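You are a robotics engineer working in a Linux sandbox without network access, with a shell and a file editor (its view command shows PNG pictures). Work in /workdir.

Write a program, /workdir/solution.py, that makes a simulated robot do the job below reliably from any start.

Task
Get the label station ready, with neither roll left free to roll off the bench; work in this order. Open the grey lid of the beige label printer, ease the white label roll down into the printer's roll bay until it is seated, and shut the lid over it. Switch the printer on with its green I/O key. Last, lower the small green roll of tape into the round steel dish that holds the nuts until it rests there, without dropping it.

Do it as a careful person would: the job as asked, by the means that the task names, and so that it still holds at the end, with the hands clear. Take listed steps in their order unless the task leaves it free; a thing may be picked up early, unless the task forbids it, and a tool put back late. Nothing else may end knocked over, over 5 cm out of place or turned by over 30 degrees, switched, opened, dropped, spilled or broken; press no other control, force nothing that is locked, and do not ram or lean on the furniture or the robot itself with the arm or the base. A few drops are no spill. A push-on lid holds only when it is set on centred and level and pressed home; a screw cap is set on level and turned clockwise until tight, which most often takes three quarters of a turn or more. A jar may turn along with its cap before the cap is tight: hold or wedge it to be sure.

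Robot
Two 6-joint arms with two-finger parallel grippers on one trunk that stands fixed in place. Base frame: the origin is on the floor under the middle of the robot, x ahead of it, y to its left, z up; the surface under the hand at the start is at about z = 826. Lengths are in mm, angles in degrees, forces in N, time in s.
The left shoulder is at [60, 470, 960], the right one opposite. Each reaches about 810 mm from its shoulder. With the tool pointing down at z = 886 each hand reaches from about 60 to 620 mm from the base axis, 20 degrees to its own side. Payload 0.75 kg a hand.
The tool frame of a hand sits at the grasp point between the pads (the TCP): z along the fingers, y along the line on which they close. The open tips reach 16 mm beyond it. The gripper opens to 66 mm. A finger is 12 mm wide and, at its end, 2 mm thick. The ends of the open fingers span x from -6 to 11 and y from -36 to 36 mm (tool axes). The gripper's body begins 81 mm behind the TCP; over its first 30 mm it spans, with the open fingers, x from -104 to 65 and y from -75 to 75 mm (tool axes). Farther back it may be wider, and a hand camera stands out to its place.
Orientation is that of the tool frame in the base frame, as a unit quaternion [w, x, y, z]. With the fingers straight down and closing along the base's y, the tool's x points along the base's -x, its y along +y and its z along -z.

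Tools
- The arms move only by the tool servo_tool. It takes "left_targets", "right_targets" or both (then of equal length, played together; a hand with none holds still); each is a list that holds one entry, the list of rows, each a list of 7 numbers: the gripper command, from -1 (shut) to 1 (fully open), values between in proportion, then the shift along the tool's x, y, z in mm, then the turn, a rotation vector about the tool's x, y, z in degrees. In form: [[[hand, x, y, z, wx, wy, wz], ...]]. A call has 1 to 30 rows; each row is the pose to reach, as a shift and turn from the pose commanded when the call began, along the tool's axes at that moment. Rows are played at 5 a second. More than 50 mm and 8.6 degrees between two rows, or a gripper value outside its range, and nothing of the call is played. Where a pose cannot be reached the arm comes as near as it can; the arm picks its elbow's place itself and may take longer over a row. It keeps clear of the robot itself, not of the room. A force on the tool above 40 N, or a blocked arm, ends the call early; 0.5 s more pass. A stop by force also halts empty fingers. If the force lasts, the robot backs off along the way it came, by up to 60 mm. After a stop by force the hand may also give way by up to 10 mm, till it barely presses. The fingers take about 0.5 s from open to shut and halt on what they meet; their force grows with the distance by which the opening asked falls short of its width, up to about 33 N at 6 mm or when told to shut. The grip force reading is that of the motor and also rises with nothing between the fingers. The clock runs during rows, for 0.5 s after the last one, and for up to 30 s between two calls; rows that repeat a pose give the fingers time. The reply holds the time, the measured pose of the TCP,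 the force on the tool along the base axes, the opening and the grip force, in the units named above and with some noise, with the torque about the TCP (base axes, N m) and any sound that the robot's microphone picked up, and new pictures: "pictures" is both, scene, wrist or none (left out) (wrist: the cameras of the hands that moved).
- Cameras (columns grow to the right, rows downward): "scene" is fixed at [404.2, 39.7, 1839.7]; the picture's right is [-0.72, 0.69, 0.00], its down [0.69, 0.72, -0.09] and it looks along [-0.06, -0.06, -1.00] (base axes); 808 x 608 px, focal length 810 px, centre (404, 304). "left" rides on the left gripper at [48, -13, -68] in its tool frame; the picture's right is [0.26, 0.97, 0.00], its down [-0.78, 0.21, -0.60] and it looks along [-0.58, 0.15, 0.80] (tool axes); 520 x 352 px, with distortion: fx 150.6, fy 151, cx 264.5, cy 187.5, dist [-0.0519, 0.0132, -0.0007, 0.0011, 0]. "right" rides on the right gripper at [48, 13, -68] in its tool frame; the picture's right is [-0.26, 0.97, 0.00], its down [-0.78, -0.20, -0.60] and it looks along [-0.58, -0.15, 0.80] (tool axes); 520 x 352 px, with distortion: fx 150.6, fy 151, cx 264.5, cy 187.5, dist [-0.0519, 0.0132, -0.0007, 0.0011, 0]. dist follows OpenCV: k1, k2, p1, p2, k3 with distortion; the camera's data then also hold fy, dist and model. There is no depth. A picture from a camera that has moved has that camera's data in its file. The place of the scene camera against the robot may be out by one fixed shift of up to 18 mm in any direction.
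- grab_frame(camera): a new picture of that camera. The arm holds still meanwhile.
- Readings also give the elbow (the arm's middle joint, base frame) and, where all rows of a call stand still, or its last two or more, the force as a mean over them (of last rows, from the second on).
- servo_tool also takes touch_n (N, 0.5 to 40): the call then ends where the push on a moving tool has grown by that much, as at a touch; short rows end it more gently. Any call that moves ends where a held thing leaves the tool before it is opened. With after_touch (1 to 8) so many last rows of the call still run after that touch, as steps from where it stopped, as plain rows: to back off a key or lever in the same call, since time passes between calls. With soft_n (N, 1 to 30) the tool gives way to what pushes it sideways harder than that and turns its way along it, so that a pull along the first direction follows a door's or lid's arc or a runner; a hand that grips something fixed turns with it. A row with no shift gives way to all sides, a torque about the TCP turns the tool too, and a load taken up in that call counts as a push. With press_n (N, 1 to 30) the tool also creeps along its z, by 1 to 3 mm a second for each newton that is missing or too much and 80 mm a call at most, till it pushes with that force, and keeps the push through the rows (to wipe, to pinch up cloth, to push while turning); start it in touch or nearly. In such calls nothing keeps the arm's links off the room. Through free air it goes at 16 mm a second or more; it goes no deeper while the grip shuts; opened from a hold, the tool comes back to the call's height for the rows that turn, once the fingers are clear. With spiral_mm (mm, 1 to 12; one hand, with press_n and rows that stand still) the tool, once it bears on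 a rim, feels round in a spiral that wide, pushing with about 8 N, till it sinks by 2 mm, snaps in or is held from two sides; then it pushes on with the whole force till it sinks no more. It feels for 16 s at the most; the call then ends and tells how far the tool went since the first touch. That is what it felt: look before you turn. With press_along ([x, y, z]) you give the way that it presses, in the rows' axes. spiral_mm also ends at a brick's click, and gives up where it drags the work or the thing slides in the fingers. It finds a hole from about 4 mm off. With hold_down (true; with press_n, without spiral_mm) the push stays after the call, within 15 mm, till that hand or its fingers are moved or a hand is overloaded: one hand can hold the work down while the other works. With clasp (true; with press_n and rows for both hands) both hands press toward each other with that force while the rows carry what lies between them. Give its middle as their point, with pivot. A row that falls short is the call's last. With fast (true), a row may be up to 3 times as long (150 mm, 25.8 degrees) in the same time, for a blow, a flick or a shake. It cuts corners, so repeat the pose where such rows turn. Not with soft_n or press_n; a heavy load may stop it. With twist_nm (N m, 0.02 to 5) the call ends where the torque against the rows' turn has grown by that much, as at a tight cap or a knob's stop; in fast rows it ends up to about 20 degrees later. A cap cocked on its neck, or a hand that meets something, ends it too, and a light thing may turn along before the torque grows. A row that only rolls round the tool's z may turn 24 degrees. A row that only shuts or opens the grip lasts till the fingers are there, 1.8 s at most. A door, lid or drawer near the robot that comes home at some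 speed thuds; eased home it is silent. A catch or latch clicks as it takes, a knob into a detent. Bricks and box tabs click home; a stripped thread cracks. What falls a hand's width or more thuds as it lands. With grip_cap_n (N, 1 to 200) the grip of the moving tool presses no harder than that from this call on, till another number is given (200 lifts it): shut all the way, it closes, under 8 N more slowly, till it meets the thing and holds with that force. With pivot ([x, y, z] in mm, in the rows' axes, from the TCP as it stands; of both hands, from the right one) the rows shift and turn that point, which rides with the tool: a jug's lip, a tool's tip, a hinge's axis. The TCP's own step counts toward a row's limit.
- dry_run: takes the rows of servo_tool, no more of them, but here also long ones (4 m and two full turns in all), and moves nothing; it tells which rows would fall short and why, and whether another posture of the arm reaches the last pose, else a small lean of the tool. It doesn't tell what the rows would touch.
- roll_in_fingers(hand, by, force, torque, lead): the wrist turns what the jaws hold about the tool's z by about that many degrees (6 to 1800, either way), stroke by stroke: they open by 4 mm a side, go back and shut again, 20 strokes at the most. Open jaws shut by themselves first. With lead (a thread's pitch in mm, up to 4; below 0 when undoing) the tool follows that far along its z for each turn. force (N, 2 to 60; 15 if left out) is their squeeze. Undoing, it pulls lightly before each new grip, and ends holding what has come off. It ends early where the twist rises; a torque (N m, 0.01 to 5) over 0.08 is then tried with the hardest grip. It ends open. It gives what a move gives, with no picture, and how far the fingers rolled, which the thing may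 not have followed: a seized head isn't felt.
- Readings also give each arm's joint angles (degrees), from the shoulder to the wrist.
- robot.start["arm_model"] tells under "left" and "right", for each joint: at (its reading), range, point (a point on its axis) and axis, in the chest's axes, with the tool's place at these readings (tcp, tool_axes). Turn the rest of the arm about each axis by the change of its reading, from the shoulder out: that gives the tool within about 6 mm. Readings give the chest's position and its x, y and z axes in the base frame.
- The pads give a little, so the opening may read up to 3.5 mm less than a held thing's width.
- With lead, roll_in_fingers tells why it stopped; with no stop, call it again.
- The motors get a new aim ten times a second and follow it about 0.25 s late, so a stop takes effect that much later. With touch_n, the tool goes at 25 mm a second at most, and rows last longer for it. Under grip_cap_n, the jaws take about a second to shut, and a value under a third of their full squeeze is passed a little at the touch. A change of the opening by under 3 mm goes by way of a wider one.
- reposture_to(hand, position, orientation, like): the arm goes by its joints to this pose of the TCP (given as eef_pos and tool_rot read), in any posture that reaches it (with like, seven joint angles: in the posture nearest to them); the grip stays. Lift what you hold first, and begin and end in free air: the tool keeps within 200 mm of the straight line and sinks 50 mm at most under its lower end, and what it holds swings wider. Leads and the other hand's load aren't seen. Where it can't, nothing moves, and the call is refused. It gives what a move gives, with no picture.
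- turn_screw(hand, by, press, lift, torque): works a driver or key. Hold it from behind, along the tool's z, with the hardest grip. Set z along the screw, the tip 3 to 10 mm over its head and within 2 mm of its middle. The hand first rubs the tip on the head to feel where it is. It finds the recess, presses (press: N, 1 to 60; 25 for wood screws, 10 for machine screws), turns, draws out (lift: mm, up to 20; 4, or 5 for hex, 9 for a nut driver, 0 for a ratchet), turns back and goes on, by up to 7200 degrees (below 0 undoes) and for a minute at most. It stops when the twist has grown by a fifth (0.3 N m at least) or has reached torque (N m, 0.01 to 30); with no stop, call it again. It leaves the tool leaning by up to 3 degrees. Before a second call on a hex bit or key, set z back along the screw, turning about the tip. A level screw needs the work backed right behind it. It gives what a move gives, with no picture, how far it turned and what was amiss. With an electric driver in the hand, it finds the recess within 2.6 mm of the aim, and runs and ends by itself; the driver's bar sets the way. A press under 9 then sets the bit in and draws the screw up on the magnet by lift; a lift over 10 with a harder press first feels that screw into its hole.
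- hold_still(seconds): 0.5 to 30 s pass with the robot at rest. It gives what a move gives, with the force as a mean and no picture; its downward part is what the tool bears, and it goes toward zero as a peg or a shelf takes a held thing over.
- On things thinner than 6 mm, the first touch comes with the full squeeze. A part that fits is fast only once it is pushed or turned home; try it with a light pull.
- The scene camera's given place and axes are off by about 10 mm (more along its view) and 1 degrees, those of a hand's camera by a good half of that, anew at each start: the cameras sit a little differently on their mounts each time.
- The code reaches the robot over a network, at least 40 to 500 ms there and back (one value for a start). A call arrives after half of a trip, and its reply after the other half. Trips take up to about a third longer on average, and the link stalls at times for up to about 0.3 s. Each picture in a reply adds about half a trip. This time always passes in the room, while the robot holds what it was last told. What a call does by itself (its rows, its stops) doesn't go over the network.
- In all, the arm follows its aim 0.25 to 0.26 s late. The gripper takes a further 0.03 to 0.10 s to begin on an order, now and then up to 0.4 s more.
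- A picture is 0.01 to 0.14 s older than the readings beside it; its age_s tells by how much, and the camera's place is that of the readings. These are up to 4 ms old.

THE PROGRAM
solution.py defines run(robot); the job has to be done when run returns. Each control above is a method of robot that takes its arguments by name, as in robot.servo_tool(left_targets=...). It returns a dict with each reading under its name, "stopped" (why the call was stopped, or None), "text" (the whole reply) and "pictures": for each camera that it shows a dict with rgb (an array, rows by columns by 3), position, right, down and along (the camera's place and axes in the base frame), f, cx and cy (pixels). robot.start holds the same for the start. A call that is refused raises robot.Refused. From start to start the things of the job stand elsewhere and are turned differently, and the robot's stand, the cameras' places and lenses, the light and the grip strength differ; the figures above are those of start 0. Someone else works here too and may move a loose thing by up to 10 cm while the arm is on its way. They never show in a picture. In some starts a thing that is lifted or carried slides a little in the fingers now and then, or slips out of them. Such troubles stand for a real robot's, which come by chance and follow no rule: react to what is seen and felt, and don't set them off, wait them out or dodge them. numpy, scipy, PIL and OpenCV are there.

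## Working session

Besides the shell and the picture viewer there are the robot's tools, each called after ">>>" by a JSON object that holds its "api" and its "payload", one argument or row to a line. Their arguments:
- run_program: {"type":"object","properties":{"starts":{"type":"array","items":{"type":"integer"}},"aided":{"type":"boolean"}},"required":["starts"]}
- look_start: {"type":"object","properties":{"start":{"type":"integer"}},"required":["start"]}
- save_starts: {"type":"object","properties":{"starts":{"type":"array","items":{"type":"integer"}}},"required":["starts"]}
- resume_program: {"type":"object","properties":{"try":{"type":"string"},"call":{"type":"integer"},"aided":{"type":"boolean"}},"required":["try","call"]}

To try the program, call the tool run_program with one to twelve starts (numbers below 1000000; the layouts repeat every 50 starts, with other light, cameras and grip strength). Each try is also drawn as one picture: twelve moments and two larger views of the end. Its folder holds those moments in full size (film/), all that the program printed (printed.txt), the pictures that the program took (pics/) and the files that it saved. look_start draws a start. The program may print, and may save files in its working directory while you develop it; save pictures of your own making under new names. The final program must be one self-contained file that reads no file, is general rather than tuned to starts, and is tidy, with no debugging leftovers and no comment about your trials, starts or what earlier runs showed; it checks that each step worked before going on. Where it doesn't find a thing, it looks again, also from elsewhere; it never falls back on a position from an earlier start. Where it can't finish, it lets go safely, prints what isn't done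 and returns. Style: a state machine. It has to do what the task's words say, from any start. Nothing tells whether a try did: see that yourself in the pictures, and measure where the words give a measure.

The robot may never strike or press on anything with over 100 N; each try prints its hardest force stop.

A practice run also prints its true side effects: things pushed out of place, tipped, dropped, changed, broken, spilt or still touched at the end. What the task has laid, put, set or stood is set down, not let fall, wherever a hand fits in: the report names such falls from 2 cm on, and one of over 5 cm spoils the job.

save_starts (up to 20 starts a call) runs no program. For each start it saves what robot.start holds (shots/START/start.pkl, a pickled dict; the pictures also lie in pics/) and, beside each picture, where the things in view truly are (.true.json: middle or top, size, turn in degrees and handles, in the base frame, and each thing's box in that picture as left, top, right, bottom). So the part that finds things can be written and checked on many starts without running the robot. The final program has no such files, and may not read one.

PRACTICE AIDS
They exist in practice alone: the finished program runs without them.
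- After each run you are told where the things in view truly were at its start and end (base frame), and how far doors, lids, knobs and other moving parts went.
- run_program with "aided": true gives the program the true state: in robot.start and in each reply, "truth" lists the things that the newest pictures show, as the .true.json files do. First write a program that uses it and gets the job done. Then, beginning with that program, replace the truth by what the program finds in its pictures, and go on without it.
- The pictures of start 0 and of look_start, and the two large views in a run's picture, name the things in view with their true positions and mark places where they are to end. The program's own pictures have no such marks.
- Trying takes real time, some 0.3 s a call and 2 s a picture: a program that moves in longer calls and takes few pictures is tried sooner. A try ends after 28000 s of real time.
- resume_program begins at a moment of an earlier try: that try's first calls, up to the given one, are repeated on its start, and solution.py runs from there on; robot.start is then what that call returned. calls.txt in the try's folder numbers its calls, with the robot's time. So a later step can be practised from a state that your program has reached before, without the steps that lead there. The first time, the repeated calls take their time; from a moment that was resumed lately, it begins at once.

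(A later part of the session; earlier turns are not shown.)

>>> {"api": "run_program", "payload": {
  "starts": [1003,1009,1014,1017,1022,1024,1026,1028,1031,1035,1037,1040]
}}

```text
start 1003: the program ran to its end; ended at 375 s after 144 calls; force stops 0; side effects: none; picture: runs/036_start1003/film.png
truly, at the start (base frame, mm): printer lid middle [457.0, 95.0, 928.0], turned to -0.0 degrees (shut 0.0, open 105.0); label roll middle [295.0, -93.0, 864.0], turned -61.0 degrees; printer power key middle [355.0, 135.0, 901.0], slid to -0.0 (shut 0.0, open 2.0); insulating tape middle [441.0, -248.0, 835.0], turned -43.0 degrees; parts dish top [490.0, -110.0, 840.0], turned -90.0 degrees; print key middle [355.0, 55.0, 901.0], slid to -0.0 (shut 0.0, open 2.0); label printer middle [417.0, 95.0, 864.0], turned -90.0 degrees; nut middle [460.0, -122.0, 844.0], turned 25.0 degrees; nut middle [482.0, -80.0, 844.0], turned -21.0 degrees; nut middle [488.0, -113.0, 844.0], turned 2.0 degrees; steel parts dish middle [490.0, -110.0, 847.0], turned -90.0 degrees; nut middle [494.0, -141.0, 844.0], turned -90.0 degrees; nut middle [516.0, -126.0, 844.0], turned -67.0 degrees; nut middle [520.0, -99.0, 844.0], turned -44.0 degrees; barcode scanner middle [638.0, -40.0, 922.0], turned -90.0 degrees; label printer plug middle [585.0, 263.0, 906.0], turned 0.0 degrees
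truly, at the end (base frame, mm): printer lid middle [457.0, 95.0, 928.0], turned to -0.0 degrees (shut 0.0, open 105.0); printer's roll bay top [458.0, 95.0, 838.0], turned -90.0 degrees; printer power key middle [355.0, 135.0, 901.0], slid to -0.0 (shut 0.0, open 2.0); insulating tape middle [492.0, -110.0, 857.0], turned -42.0 degrees; parts dish top [490.0, -110.0, 840.0], turned -90.0 degrees; scale power key middle [322.0, -560.0, 869.0], slid to -0.0 (shut 0.0, open 2.0); tare key middle [322.0, -600.0, 869.0], slid to -0.0 (shut 0.0, open 2.0); parts scale middle [425.0, -485.0, 863.0], turned -90.0 degrees
truly, parts that move: printer lid turns from 0 (shut) to 105 (open) degrees: -0 at the start, -0 to 93.1 on the way, -0 at the end; printer power key slides from 0 (shut) to 2 (open) mm: -0 at the start, -0 to 1.5 on the way, -0 at the end; print key slides from 0 (shut) to 2 (open) mm: -0 at the start, -0 to -0 on the way, -0 at the end; scale power key slides from 0 (shut) to 2 (open) mm: -0 at the start, -0 to -0 on the way, -0 at the end; tare key slides from 0 (shut) to 2 (open) mm: -0 at the start, -0 to -0 on the way, -0 at the end; scanner trigger slides from 0 (shut) to 4 (open) mm: -0 at the start, -0 to -0 on the way, -0 at the end; left bench drawer slides from 0 (shut) to 360 (open) mm: 0 at the start, 0 to 0 on the way, 0 at the end; come key slides from 0 (shut) to 2 (open) mm: -0 at the start, -0 to -0 on the way, -0 at the end
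The label station is ready.

start 1009: the program ran to its end; ended at 387 s after 175 calls; force stops 0; side effects: none; picture: runs/036_start1009/film.png
truly, at the start (base frame, mm): printer lid middle [457.0, 45.0, 928.0], turned to -0.0 degrees (shut 0.0, open 105.0); label roll middle [354.0, -152.0, 864.0], turned 15.0 degrees; printer power key middle [355.0, 85.0, 901.0], slid to -0.0 (shut 0.0, open 2.0); insulating tape middle [328.0, -307.0, 835.0], turned -130.0 degrees; parts dish top [490.0, -160.0, 840.0], turned -90.0 degrees; print key middle [355.0, 5.0, 901.0], slid to -0.0 (shut 0.0, open 2.0); nut middle [460.0, -172.0, 844.0], turned 25.0 degrees; nut middle [482.0, -130.0, 844.0], turned -21.0 degrees; nut middle [488.0, -163.0, 844.0], turned 2.0 degrees; nut middle [494.0, -191.0, 844.0], turned -90.0 degrees; steel parts dish middle [490.0, -160.0, 847.0], turned -90.0 degrees; nut middle [516.0, -176.0, 844.0], turned -67.0 degrees; nut middle [520.0, -149.0, 844.0], turned -44.0 degrees; label printer middle [417.0, 45.0, 864.0], turned -90.0 degrees; barcode scanner middle [638.0, -90.0, 922.0], turned -90.0 degrees
truly, at the end (base frame, mm): printer lid middle [457.0, 45.0, 928.0], turned to -0.0 degrees (shut 0.0, open 105.0); printer's roll bay top [458.0, 45.0, 838.0], turned -90.0 degrees; printer power key middle [355.0, 85.0, 901.0], slid to -0.0 (shut 0.0, open 2.0); insulating tape middle [489.0, -160.0, 857.0], turned -126.0 degrees; parts dish top [490.0, -160.0, 840.0], turned -90.0 degrees; scale power key middle [322.0, -610.0, 869.0], slid to -0.0 (shut 0.0, open 2.0); tare key middle [322.0, -650.0, 869.0], slid to -0.0 (shut 0.0, open 2.0); parts scale middle [425.0, -535.0, 863.0], turned -90.0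 degrees
truly, parts that move: printer lid turns from 0 (shut) to 105 (open) degrees: -0 at the start, -0 to 93.6 on the way, -0 at the end; printer power key slides from 0 (shut) to 2 (open) mm: -0 at the start, -0 to 0.8 on the way, -0 at the end; print key slides from 0 (shut) to 2 (open) mm: -0 at the start, -0 to -0 on the way, -0 at the end; scale power key slides from 0 (shut) to 2 (open) mm: -0 at the start, -0 to -0 on the way, -0 at the end; tare key slides from 0 (shut) to 2 (open) mm: -0 at the start, -0 to -0 on the way, -0 at the end; scanner trigger slides from 0 (shut) to 4 (open) mm: -0 at the start, -0 to -0 on the way, -0 at the end; left bench drawer slides from 0 (shut) to 360 (open) mm: 0 at the start, 0 to 0 on the way, 0 at the end
A thing is not where it was; looking again.
The label station is ready.

start 1014: the program ran to its end; ended at 379 s after 161 calls; force stops 0; side effects: none; picture: runs/036_start1014/film.png
truly, at the start (base frame, mm): printer lid middle [457.0, 95.0, 928.0], turned to -0.0 degrees (shut 0.0, open 105.0); label roll middle [304.0, -169.0, 864.0], turned 43.0 degrees; printer power key middle [355.0, 135.0, 901.0], slid to -0.0 (shut 0.0, open 2.0); insulating tape middle [419.0, -260.0, 835.0], turned -136.0 degrees; parts dish top [490.0, -110.0, 840.0], turned -90.0 degrees; print key middle [355.0, 55.0, 901.0], slid to -0.0 (shut 0.0, open 2.0); nut middle [460.0, -122.0, 844.0], turned 25.0 degrees; nut middle [494.0, -141.0, 844.0], turned -90.0 degrees; nut middle [488.0, -113.0, 844.0], turned 2.0 degrees; nut middle [482.0, -80.0, 844.0], turned -21.0 degrees; steel parts dish middle [490.0, -110.0, 847.0], turned -90.0 degrees; nut middle [516.0, -126.0, 844.0], turned -67.0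 degrees; nut middle [520.0, -99.0, 844.0], turned -44.0 degrees; label printer middle [417.0, 95.0, 864.0], turned -90.0 degrees; barcode scanner middle [638.0, -40.0, 922.0], turned -90.0 degrees; parts scale middle [425.0, -485.0, 863.0], turned -90.0 degrees
truly, at the end (base frame, mm): printer lid middle [457.0, 95.0, 928.0], turned to -0.0 degrees (shut 0.0, open 105.0); printer's roll bay top [458.0, 95.0, 838.0], turned -90.0 degrees; printer power key middle [355.0, 135.0, 901.0], slid to -0.0 (shut 0.0, open 2.0); insulating tape middle [492.0, -109.0, 857.0], turned -122.0 degrees; parts dish top [490.0, -110.0, 840.0], turned -90.0 degrees; scale power key middle [322.0, -560.0, 869.0], slid to -0.0 (shut 0.0, open 2.0); tare key middle [322.0, -600.0, 869.0], slid to -0.0 (shut 0.0, open 2.0); parts scale middle [425.0, -485.0, 863.0], turned -90.0 degrees
truly, parts that move: printer lid turns from 0 (shut) to 105 (open) degrees: -0 at the start, -0 to 92.9 on the way, -0 at the end; printer power key slides from 0 (shut) to 2 (open) mm: -0 at the start, -0 to 1.5 on the way, -0 at the end; print key slides from 0 (shut) to 2 (open) mm: -0 at the start, -0 to -0 on the way, -0 at the end; scale power key slides from 0 (shut) to 2 (open) mm: -0 at the start, -0 to -0 on the way, -0 at the end; tare key slides from 0 (shut) to 2 (open) mm: -0 at the start, -0 to -0 on the way, -0 at the end; scanner trigger slides from 0 (shut) to 4 (open) mm: -0 at the start, -0 to -0 on the way, -0 at the end; left bench drawer slides from 0 (shut) to 360 (open) mm: 0 at the start, 0 to 0 on the way, 0 at the end
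The label station is ready.

start 1017: the program ran to its end; ended at 350 s after 148 calls; force stops 0; side effects: none; picture: runs/036_start1017/film.png
truly, at the start (base frame, mm): printer lid middle [407.0, 95.0, 928.0], turned to -0.0 degrees (shut 0.0, open 105.0); label roll middle [236.0, -65.0, 864.0], turned -84.0 degrees; printer power key middle [305.0, 135.0, 901.0], slid to -0.0 (shut 0.0, open 2.0); insulating tape middle [261.0, -179.0, 835.0], turned 167.0 degrees; parts dish top [440.0, -110.0, 840.0], turned -90.0 degrees; print key middle [305.0, 55.0, 901.0], slid to -0.0 (shut 0.0, open 2.0); label printer middle [367.0, 95.0, 864.0], turned -90.0 degrees; nut middle [410.0, -122.0, 844.0], turned 25.0 degrees; nut middle [438.0, -113.0, 844.0], turned 2.0 degrees; nut middle [432.0, -80.0, 844.0], turned -21.0 degrees; nut middle [444.0, -141.0, 844.0], turned -90.0 degrees; steel parts dish middle [440.0, -110.0, 847.0], turned -90.0 degrees; nut middle [466.0, -126.0, 844.0], turned -67.0 degrees; nut middle [470.0, -99.0, 844.0], turned -44.0 degrees; label printer plug middle [535.0, 263.0, 906.0], turned 0.0 degrees; label printer cord middle [509.0, 187.0, 836.0]
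truly, at the end (base frame, mm): printer lid middle [407.0, 95.0, 928.0], turned to -0.0 degrees (shut 0.0, open 105.0); printer power key middle [305.0, 135.0, 901.0], slid to -0.0 (shut 0.0, open 2.0); insulating tape middle [441.0, -110.0, 857.0], turned 165.0 degrees; parts dish top [440.0, -110.0, 840.0], turned -90.0 degrees; scale power key middle [272.0, -560.0, 869.0], slid to -0.0 (shut 0.0, open 2.0); tare key middle [272.0, -600.0, 869.0], slid to -0.0 (shut 0.0, open 2.0); parts scale middle [375.0, -485.0, 863.0], turned -90.0 degrees
truly, parts that move: printer lid turns from 0 (shut) to 105 (open) degrees: -0 at the start, -0 to 92.9 on the way, -0 at the end; printer power key slides from 0 (shut) to 2 (open) mm: -0 at the start, -0 to 1.3 on the way, -0 at the end; print key slides from 0 (shut) to 2 (open) mm: -0 at the start, -0 to -0 on the way, -0 at the end; scale power key slides from 0 (shut) to 2 (open) mm: -0 at the start, -0 to -0 on the way, -0 at the end; tare key slides from 0 (shut) to 2 (open) mm: -0 at the start, -0 to -0 on the way, -0 at the end; scanner trigger slides from 0 (shut) to 4 (open) mm: -0 at the start, -0 to -0 on the way, -0 at the end; left bench drawer slides from 0 (shut) to 360 (open) mm: 0 at the start, 0 to 0 on the way, 0 at the end
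A thing is not where it was; looking again.
The label station is ready.

start 1022: the program ran to its end; ended at 352 s after 135 calls; force stops 0; side effects: none; picture: runs/036_start1022/film.png
truly, at the start (base frame, mm): printer lid middle [507.0, 95.0, 928.0], turned to -0.0 degrees (shut 0.0, open 105.0); label roll middle [336.0, -128.0, 864.0], turned 81.0 degrees; printer power key middle [405.0, 135.0, 901.0], slid to -0.0 (shut 0.0, open 2.0); insulating tape middle [503.0, -243.0, 835.0], turned 104.0 degrees; parts dish top [540.0, -110.0, 840.0], turned -90.0 degrees; print key middle [405.0, 55.0, 901.0], slid to -0.0 (shut 0.0, open 2.0); label printer middle [467.0, 95.0, 864.0], turned -90.0 degrees; nut middle [510.0, -122.0, 844.0], turned 25.0 degrees; nut middle [544.0, -141.0, 844.0], turned -90.0 degrees; nut middle [538.0, -113.0, 844.0], turned 2.0 degrees; nut middle [532.0, -80.0, 844.0], turned -21.0 degrees; steel parts dish middle [540.0, -110.0, 847.0], turned -90.0 degrees; nut middle [566.0, -126.0, 844.0], turned -67.0 degrees; nut middle [570.0, -99.0, 844.0], turned -44.0 degrees
truly, at the end (base frame, mm): printer lid middle [507.0, 95.0, 928.0], turned to -0.0 degrees (shut 0.0, open 105.0); printer's roll bay top [508.0, 95.0, 838.0], turned -90.0 degrees; printer power key middle [405.0, 135.0, 901.0], slid to -0.0 (shut 0.0, open 2.0); insulating tape middle [540.0, -110.0, 857.0], turned 103.0 degrees; parts dish top [540.0, -110.0, 840.0], turned -90.0 degrees; scale power key middle [372.0, -560.0, 869.0], slid to -0.0 (shut 0.0, open 2.0); tare key middle [372.0, -600.0, 869.0], slid to -0.0 (shut 0.0, open 2.0); parts scale middle [475.0, -485.0, 863.0], turned -90.0 degrees
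truly, parts that move: printer lid turns from 0 (shut) to 105 (open) degrees: -0 at the start, -0 to 93.7 on the way, -0 at the end; printer power key slides from 0 (shut) to 2 (open) mm: -0 at the start, -0 to 1.2 on the way, -0 at the end; print key slides from 0 (shut) to 2 (open) mm: -0 at the start, -0 to -0 on the way, -0 at the end; scale power key slides from 0 (shut) to 2 (open) mm: -0 at the start, -0 to -0 on the way, -0 at the end; tare key slides from 0 (shut) to 2 (open) mm: -0 at the start, -0 to -0 on the way, -0 at the end; scanner trigger slides from 0 (shut) to 4 (open) mm: -0 at the start, -0 to -0 on the way, -0 at the end; left bench drawer slides from 0 (shut) to 360 (open) mm: 0 at the start, 0 to 0 on the way, 0 at the end
The label station is ready.

start 1024: the program ran to its end; ended at 360 s after 151 calls; force stops 0; side effects: none; picture: runs/036_start1024/film.png
truly, at the start (base frame, mm): printer lid middle [457.0, 145.0, 928.0], turned to -0.0 degrees (shut 0.0, open 105.0); label roll middle [347.0, -154.0, 864.0], turned -179.0 degrees; printer power key middle [355.0, 185.0, 901.0], slid to -0.0 (shut 0.0, open 2.0); insulating tape middle [507.0, -194.0, 835.0], turned 144.0 degrees; parts dish top [490.0, -60.0, 840.0], turned -90.0 degrees; print key middle [355.0, 105.0, 901.0], slid to -0.0 (shut 0.0, open 2.0); label printer middle [417.0, 145.0, 864.0], turned -90.0 degrees; nut middle [460.0, -72.0, 844.0], turned 25.0 degrees; nut middle [488.0, -63.0, 844.0], turned 2.0 degrees; nut middle [482.0, -30.0, 844.0], turned -21.0 degrees; nut middle [494.0, -91.0, 844.0], turned -90.0 degrees; steel parts dish middle [490.0, -60.0, 847.0], turned -90.0 degrees; nut middle [516.0, -76.0, 844.0],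 turned -67.0 degrees; nut middle [520.0, -49.0, 844.0], turned -44.0 degrees; barcode scanner middle [638.0, 10.0, 922.0], turned -90.0 degrees
truly, at the end (base frame, mm): printer lid middle [457.0, 145.0, 928.0], turned to -0.0 degrees (shut 0.0, open 105.0); printer power key middle [355.0, 185.0, 901.0], slid to -0.0 (shut 0.0, open 2.0); insulating tape middle [492.0, -59.0, 857.0], turned 143.0 degrees; parts dish top [490.0, -60.0, 840.0], turned -90.0 degrees; scale power key middle [322.0, -510.0, 869.0], slid to -0.0 (shut 0.0, open 2.0); tare key middle [322.0, -550.0, 869.0], slid to -0.0 (shut 0.0, open 2.0); parts scale middle [425.0, -435.0, 863.0], turned -90.0 degrees
truly, parts that move: printer lid turns from 0 (shut) to 105 (open) degrees: -0 at the start, -0 to 94.6 on the way, -0 at the end; printer power key slides from 0 (shut) to 2 (open) mm: -0 at the start, -0 to 1.5 on the way, -0 at the end; print key slides from 0 (shut) to 2 (open) mm: -0 at the start, -0 to -0 on the way, -0 at the end; scale power key slides from 0 (shut) to 2 (open) mm: -0 at the start, -0 to -0 on the way, -0 at the end; tare key slides from 0 (shut) to 2 (open) mm: -0 at the start, -0 to -0 on the way, -0 at the end; scanner trigger slides from 0 (shut) to 4 (open) mm: -0 at the start, -0 to -0 on the way, -0 at the end; left bench drawer slides from 0 (shut) to 360 (open) mm: 0 at the start, 0 to 0 on the way, 0 at the end
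A thing is not where it was; looking again.
The label station is ready.

start 1026: the program ran to its end; ended at 386 s after 166 calls; force stops 0; side effects: none; picture: runs/036_start1026/film.png
truly, at the start (base frame, mm): printer lid middle [407.0, 95.0, 928.0], turned to -0.0 degrees (shut 0.0, open 105.0); label roll middle [285.0, -171.0, 864.0], turned 18.0 degrees; printer power key middle [305.0, 135.0, 901.0], slid to -0.0 (shut 0.0, open 2.0); insulating tape middle [264.0, -280.0, 835.0], turned -111.0 degrees; parts dish top [440.0, -110.0, 840.0], turned -90.0 degrees; print key middle [305.0, 55.0, 901.0], slid to -0.0 (shut 0.0, open 2.0); label printer middle [367.0, 95.0, 864.0], turned -90.0 degrees; nut middle [410.0, -122.0, 844.0], turned 25.0 degrees; nut middle [438.0, -113.0, 844.0], turned 2.0 degrees; nut middle [432.0, -80.0, 844.0], turned -21.0 degrees; nut middle [444.0, -141.0, 844.0], turned -90.0 degrees; steel parts dish middle [440.0, -110.0, 847.0], turned -90.0 degrees; nut middle [466.0, -126.0, 844.0], turned -67.0 degrees; nut middle [470.0, -99.0, 844.0], turned -44.0 degrees; label printer plug middle [535.0, 263.0, 906.0], turned 0.0 degrees; barcode scanner middle [588.0, -40.0, 922.0], turned -90.0 degrees
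truly, at the end (base frame, mm): printer lid middle [407.0, 95.0, 928.0], turned to -0.0 degrees (shut 0.0, open 105.0); printer power key middle [305.0, 135.0, 901.0], slid to -0.0 (shut 0.0, open 2.0); insulating tape middle [441.0, -109.0, 857.0], turned -112.0 degrees; parts dish top [440.0, -110.0, 840.0], turned -90.0 degrees; scale power key middle [272.0, -560.0, 869.0], slid to -0.0 (shut 0.0, open 2.0); tare key middle [272.0, -600.0, 869.0], slid to -0.0 (shut 0.0, open 2.0); parts scale middle [375.0, -485.0, 863.0], turned -90.0 degrees
truly, parts that move: printer lid turns from 0 (shut) to 105 (open) degrees: -0 at the start, -0 to 93.9 on the way, -0 at the end; printer power key slides from 0 (shut) to 2 (open) mm: -0 at the start, -0 to 1.5 on the way, -0 at the end; print key slides from 0 (shut) to 2 (open) mm: -0 at the start, -0 to -0 on the way, -0 at the end; scale power key slides from 0 (shut) to 2 (open) mm: -0 at the start, -0 to -0 on the way, -0 at the end; tare key slides from 0 (shut) to 2 (open) mm: -0 at the start, -0 to -0 on the way, -0 at the end; scanner trigger slides from 0 (shut) to 4 (open) mm: -0 at the start, -0 to -0 on the way, -0 at the end; left bench drawer slides from 0 (shut) to 360 (open) mm: 0 at the start, 0 to 0 on the way, 0 at the end; right bench drawer slides from 0 (shut) to 360 (open) mm: 0 at the start, 0 to 0 on the way, 0 at the end
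The label station is ready.

start 1028: the program ran to its end; ended at 378 s after 162 calls; force stops 0; side effects: none; picture: runs/036_start1028/film.png
truly, at the start (base frame, mm): printer lid middle [457.0, 145.0, 928.0], turned to -0.0 degrees (shut 0.0, open 105.0); label roll middle [294.0, -147.0, 864.0], turned 8.0 degrees; printer power key middle [355.0, 185.0, 901.0], slid to -0.0 (shut 0.0, open 2.0); insulating tape middle [419.0, -218.0, 835.0], turned 129.0 degrees; parts dish top [490.0, -60.0, 840.0], turned -90.0 degrees; print key middle [355.0, 105.0, 901.0], slid to -0.0 (shut 0.0, open 2.0); scale power key middle [322.0, -510.0, 869.0], slid to -0.0 (shut 0.0, open 2.0); tare key middle [322.0, -550.0, 869.0], slid to -0.0 (shut 0.0, open 2.0); parts scale middle [425.0, -435.0, 863.0], turned -90.0 degrees; label printer middle [417.0, 145.0, 864.0], turned -90.0 degrees; nut middle [482.0, -30.0, 844.0], turned -21.0 degrees; nut middle [460.0, -72.0, 844.0], turned 25.0 degrees; nut middle [488.0, -63.0, 844.0], turned 2.0 degrees; steel parts dish middle [490.0, -60.0, 847.0], turned -90.0 degrees; nut middle [520.0, -49.0, 844.0], turned -44.0 degrees
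truly, at the end (base frame, mm): printer lid middle [457.0, 145.0, 928.0], turned to -0.0 degrees (shut 0.0, open 105.0); printer's roll bay top [458.0, 145.0, 838.0], turned -90.0 degrees; printer power key middle [355.0, 185.0, 901.0], slid to -0.0 (shut 0.0, open 2.0); insulating tape middle [491.0, -59.0, 857.0], turned 126.0 degrees; parts dish top [490.0, -60.0, 840.0], turned -90.0 degrees; scale power key middle [322.0, -510.0, 869.0], slid to -0.0 (shut 0.0, open 2.0); tare key middle [322.0, -550.0, 869.0], slid to -0.0 (shut 0.0, open 2.0); parts scale middle [425.0, -435.0, 863.0], turned -90.0 degrees
truly, parts that move: printer lid turns from 0 (shut) to 105 (open) degrees: -0 at the start, -0 to 93.6 on the way, -0 at the end; printer power key slides from 0 (shut) to 2 (open) mm: -0 at the start, -0 to 1.5 on the way, -0 at the end; print key slides from 0 (shut) to 2 (open) mm: -0 at the start, -0 to -0 on the way, -0 at the end; scale power key slides from 0 (shut) to 2 (open) mm: -0 at the start, -0 to -0 on the way, -0 at the end; tare key slides from 0 (shut) to 2 (open) mm: -0 at the start, -0 to -0 on the way, -0 at the end; scanner trigger slides from 0 (shut) to 4 (open) mm: -0 at the start, -0 to -0 on the way, -0 at the end; left bench drawer slides from 0 (shut) to 360 (open) mm: 0 at the start, 0 to 0 on the way, 0 at the end; right bench drawer slides from 0 (shut) to 360 (open) mm: 0 at the start, 0 to 0 on the way, 0 at the end
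A thing is not where it was; looking again.
The label station is ready.

start 1031: the program ran to its end; ended at 329 s after 140 calls; force stops 0; side effects: none; picture: runs/036_start1031/film.png
truly, at the start (base frame, mm): printer lid middle [407.0, 95.0, 928.0], turned to -0.0 degrees (shut 0.0, open 105.0); label roll middle [275.0, -134.0, 864.0], turned -65.0 degrees; printer power key middle [305.0, 135.0, 901.0], slid to -0.0 (shut 0.0, open 2.0); insulating tape middle [301.0, -264.0, 835.0], turned 6.0 degrees; parts dish top [440.0, -110.0, 840.0], turned -90.0 degrees; print key middle [305.0, 55.0, 901.0], slid to -0.0 (shut 0.0, open 2.0); label printer middle [367.0, 95.0, 864.0], turned -90.0 degrees; nut middle [410.0, -122.0, 844.0], turned 25.0 degrees; nut middle [438.0, -113.0, 844.0], turned 2.0 degrees; nut middle [432.0, -80.0, 844.0], turned -21.0 degrees; nut middle [444.0, -141.0, 844.0], turned -90.0 degrees; steel parts dish middle [440.0, -110.0, 847.0], turned -90.0 degrees; nut middle [466.0, -126.0, 844.0], turned -67.0 degrees; nut middle [470.0, -99.0, 844.0], turned -44.0 degrees; label printer plug middle [535.0, 263.0, 906.0], turned 0.0 degrees; label printer cord middle [509.0, 187.0, 836.0]
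truly, at the end (base frame, mm): printer lid middle [407.0, 95.0, 928.0], turned to -0.0 degrees (shut 0.0, open 105.0); printer power key middle [305.0, 135.0, 901.0], slid to -0.0 (shut 0.0, open 2.0); insulating tape middle [441.0, -108.0, 857.0], turned 18.0 degrees; parts dish top [440.0, -110.0, 840.0], turned -90.0 degrees; scale power key middle [272.0, -560.0, 869.0], slid to -0.0 (shut 0.0, open 2.0); tare key middle [272.0, -600.0, 869.0], slid to -0.0 (shut 0.0, open 2.0); parts scale middle [375.0, -485.0, 863.0], turned -90.0 degrees
truly, parts that move: printer lid turns from 0 (shut) to 105 (open) degrees: -0 at the start, -0 to 93.7 on the way, -0 at the end; printer power key slides from 0 (shut) to 2 (open) mm: -0 at the start, -0 to 1.5 on the way, -0 at the end; print key slides from 0 (shut) to 2 (open) mm: -0 at the start, -0 to -0 on the way, -0 at the end; scale power key slides from 0 (shut) to 2 (open) mm: -0 at the start, -0 to -0 on the way, -0 at the end; tare key slides from 0 (shut) to 2 (open) mm: -0 at the start, -0 to -0 on the way, -0 at the end; scanner trigger slides from 0 (shut) to 4 (open) mm: -0 at the start, -0 to -0 on the way, -0 at the end; left bench drawer slides from 0 (shut) to 360 (open) mm: 0 at the start, 0 to 0 on the way, 0 at the end
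The label station is ready.

start 1035: the program ran to its end; ended at 326 s after 145 calls; force stops 0; side effects: none; picture: runs/036_start1035/film.png
truly, at the start (base frame, mm): printer lid middle [457.0, 95.0, 928.0], turned to -0.0 degrees (shut 0.0, open 105.0); label roll middle [297.0, -185.0, 864.0], turned -33.0 degrees; printer power key middle [355.0, 135.0, 901.0], slid to -0.0 (shut 0.0, open 2.0); insulating tape middle [413.0, -274.0, 835.0], turned 25.0 degrees; parts dish top [490.0, -110.0, 840.0], turned -90.0 degrees; print key middle [355.0, 55.0, 901.0], slid to -0.0 (shut 0.0, open 2.0); nut middle [460.0, -122.0, 844.0], turned 25.0 degrees; nut middle [488.0, -113.0, 844.0], turned 2.0 degrees; nut middle [482.0, -80.0, 844.0], turned -21.0 degrees; nut middle [494.0, -141.0, 844.0], turned -90.0 degrees; steel parts dish middle [490.0, -110.0, 847.0], turned -90.0 degrees; nut middle [516.0, -126.0, 844.0], turned -67.0 degrees; nut middle [520.0, -99.0, 844.0], turned -44.0 degrees; label printer middle [417.0, 95.0, 864.0], turned -90.0 degrees; label printer plug middle [585.0, 263.0, 906.0], turned 0.0 degrees
truly, at the end (base frame, mm): printer lid middle [457.0, 95.0, 928.0], turned to -0.0 degrees (shut 0.0, open 105.0); printer's roll bay top [458.0, 95.0, 838.0], turned -90.0 degrees; printer power key middle [355.0, 135.0, 901.0], slid to -0.0 (shut 0.0, open 2.0); insulating tape middle [492.0, -109.0, 857.0], turned 39.0 degrees; parts dish top [490.0, -110.0, 840.0], turned -90.0 degrees; scale power key middle [322.0, -560.0, 869.0], slid to -0.0 (shut 0.0, open 2.0); tare key middle [322.0, -600.0, 869.0], slid to -0.0 (shut 0.0, open 2.0); parts scale middle [425.0, -485.0, 863.0], turned -90.0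 degrees
truly, parts that move: printer lid turns from 0 (shut) to 105 (open) degrees: -0 at the start, -0 to 94 on the way, -0 at the end; printer power key slides from 0 (shut) to 2 (open) mm: -0 at the start, -0 to 1.5 on the way, -0 at the end; print key slides from 0 (shut) to 2 (open) mm: -0 at the start, -0 to -0 on the way, -0 at the end; scale power key slides from 0 (shut) to 2 (open) mm: -0 at the start, -0 to -0 on the way, -0 at the end; tare key slides from 0 (shut) to 2 (open) mm: -0 at the start, -0 to -0 on the way, -0 at the end; scanner trigger slides from 0 (shut) to 4 (open) mm: -0 at the start, -0 to -0 on the way, -0 at the end; left bench drawer slides from 0 (shut) to 360 (open) mm: 0 at the start, 0 to 0 on the way, 0 at the end; right bench drawer slides from 0 (shut) to 360 (open) mm: 0 at the start, 0 to 0 on the way, 0 at the end
The label station is ready.

start 1037: the program ran to its end; ended at 327 s after 139 calls; force stops 0; side effects: none; picture: runs/036_start1037/film.png
truly, at the start (base frame, mm): printer lid middle [457.0, 145.0, 928.0], turned to -0.0 degrees (shut 0.0, open 105.0); label roll middle [303.0, -173.0, 864.0], turned 122.0 degrees; printer power key middle [355.0, 185.0, 901.0], slid to -0.0 (shut 0.0, open 2.0); insulating tape middle [474.0, -222.0, 835.0], turned -173.0 degrees; parts dish top [490.0, -60.0, 840.0], turned -90.0 degrees; print key middle [355.0, 105.0, 901.0], slid to -0.0 (shut 0.0, open 2.0); label printer middle [417.0, 145.0, 864.0], turned -90.0 degrees; nut middle [460.0, -72.0, 844.0], turned 25.0 degrees; nut middle [488.0, -63.0, 844.0], turned 2.0 degrees; nut middle [494.0, -91.0, 844.0], turned -90.0 degrees; nut middle [482.0, -30.0, 844.0], turned -21.0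 degrees; steel parts dish middle [490.0, -60.0, 847.0], turned -90.0 degrees; nut middle [516.0, -76.0, 844.0], turned -67.0 degrees; nut middle [520.0, -49.0, 844.0], turned -44.0 degrees; label printer plug middle [585.0, 313.0, 906.0], turned 0.0 degrees
truly, at the end (base frame, mm): printer lid middle [457.0, 145.0, 928.0], turned to -0.0 degrees (shut 0.0, open 105.0); printer's roll bay top [458.0, 145.0, 838.0], turned -90.0 degrees; printer power key middle [355.0, 185.0, 901.0], slid to -0.0 (shut 0.0, open 2.0); insulating tape middle [491.0, -58.0, 857.0], turned -142.0 degrees; parts dish top [490.0, -60.0, 840.0], turned -90.0 degrees; scale power key middle [322.0, -510.0, 869.0], slid to -0.0 (shut 0.0, open 2.0); tare key middle [322.0, -550.0, 869.0], slid to -0.0 (shut 0.0, open 2.0); parts scale middle [425.0, -435.0, 863.0], turned -90.0 degrees
truly, parts that move: printer lid turns from 0 (shut) to 105 (open) degrees: -0 at the start, -0 to 93 on the way, -0 at the end; printer power key slides from 0 (shut) to 2 (open) mm: -0 at the start, -0 to 1.5 on the way, -0 at the end; print key slides from 0 (shut) to 2 (open) mm: -0 at the start, -0 to -0 on the way, -0 at the end; scale power key slides from 0 (shut) to 2 (open) mm: -0 at the start, -0 to -0 on the way, -0 at the end; tare key slides from 0 (shut) to 2 (open) mm: -0 at the start, -0 to -0 on the way, -0 at the end; scanner trigger slides from 0 (shut) to 4 (open) mm: -0 at the start, -0 to -0 on the way, -0 at the end; left bench drawer slides from 0 (shut) to 360 (open) mm: 0 at the start, 0 to 0 on the way, 0 at the end
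The label station is ready.

start 1040: the program ran to its end; ended at 331 s after 144 calls; force stops 0; side effects: none; picture: runs/036_start1040/film.png
truly, at the start (base frame, mm): printer lid middle [457.0, 95.0, 928.0], turned to -0.0 degrees (shut 0.0, open 105.0); label roll middle [316.0, -70.0, 864.0], turned -52.0 degrees; printer power key middle [355.0, 135.0, 901.0], slid to -0.0 (shut 0.0, open 2.0); insulating tape middle [462.0, -255.0, 835.0], turned -22.0 degrees; parts dish top [490.0, -110.0, 840.0], turned -90.0 degrees; print key middle [355.0, 55.0, 901.0], slid to -0.0 (shut 0.0, open 2.0); label printer middle [417.0, 95.0, 864.0], turned -90.0 degrees; nut middle [460.0, -122.0, 844.0], turned 25.0 degrees; nut middle [482.0, -80.0, 844.0], turned -21.0 degrees; nut middle [488.0, -113.0, 844.0], turned 2.0 degrees; steel parts dish middle [490.0, -110.0, 847.0], turned -90.0 degrees; nut middle [494.0, -141.0, 844.0], turned -90.0 degrees; nut middle [516.0, -126.0, 844.0], turned -67.0 degrees; nut middle [520.0, -99.0, 844.0], turned -44.0 degrees; label printer plug middle [585.0, 263.0, 906.0], turned 0.0 degrees; barcode scanner middle [638.0, -40.0, 922.0], turned -90.0 degrees
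truly, at the end (base frame, mm): printer lid middle [457.0, 95.0, 928.0], turned to -0.0 degrees (shut 0.0, open 105.0); printer's roll bay top [458.0, 95.0, 838.0], turned -90.0 degrees; printer power key middle [355.0, 135.0, 901.0], slid to -0.0 (shut 0.0, open 2.0); insulating tape middle [491.0, -111.0, 857.0], turned -8.0 degrees; parts dish top [490.0, -110.0, 840.0], turned -90.0 degrees; scale power key middle [322.0, -560.0, 869.0], slid to -0.0 (shut 0.0, open 2.0); tare key middle [322.0, -600.0, 869.0], slid to -0.0 (shut 0.0, open 2.0); parts scale middle [425.0, -485.0, 863.0], turned -90.0 degrees
truly, parts that move: printer lid turns from 0 (shut) to 105 (open) degrees: -0 at the start, -0 to 93.6 on the way, -0 at the end; printer power key slides from 0 (shut) to 2 (open) mm: -0 at the start, -0 to 1.5 on the way, -0 at the end; print key slides from 0 (shut) to 2 (open) mm: -0 at the start, -0 to -0 on the way, -0 at the end; scale power key slides from 0 (shut) to 2 (open) mm: -0 at the start, -0 to -0 on the way, -0 at the end; tare key slides from 0 (shut) to 2 (open) mm: -0 at the start, -0 to -0 on the way, -0 at the end; left bench drawer slides from 0 (shut) to 360 (open) mm: 0 at the start, 0 to 0 on the way, 0 at the end; scanner trigger slides from 0 (shut) to 4 (open) mm: -0 at the start, -0 to -0 on the way, -0 at the end
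The label station is ready.
```

```bash
cd /workdir && python dev/ends.py 036
```

```text
(no output)
```

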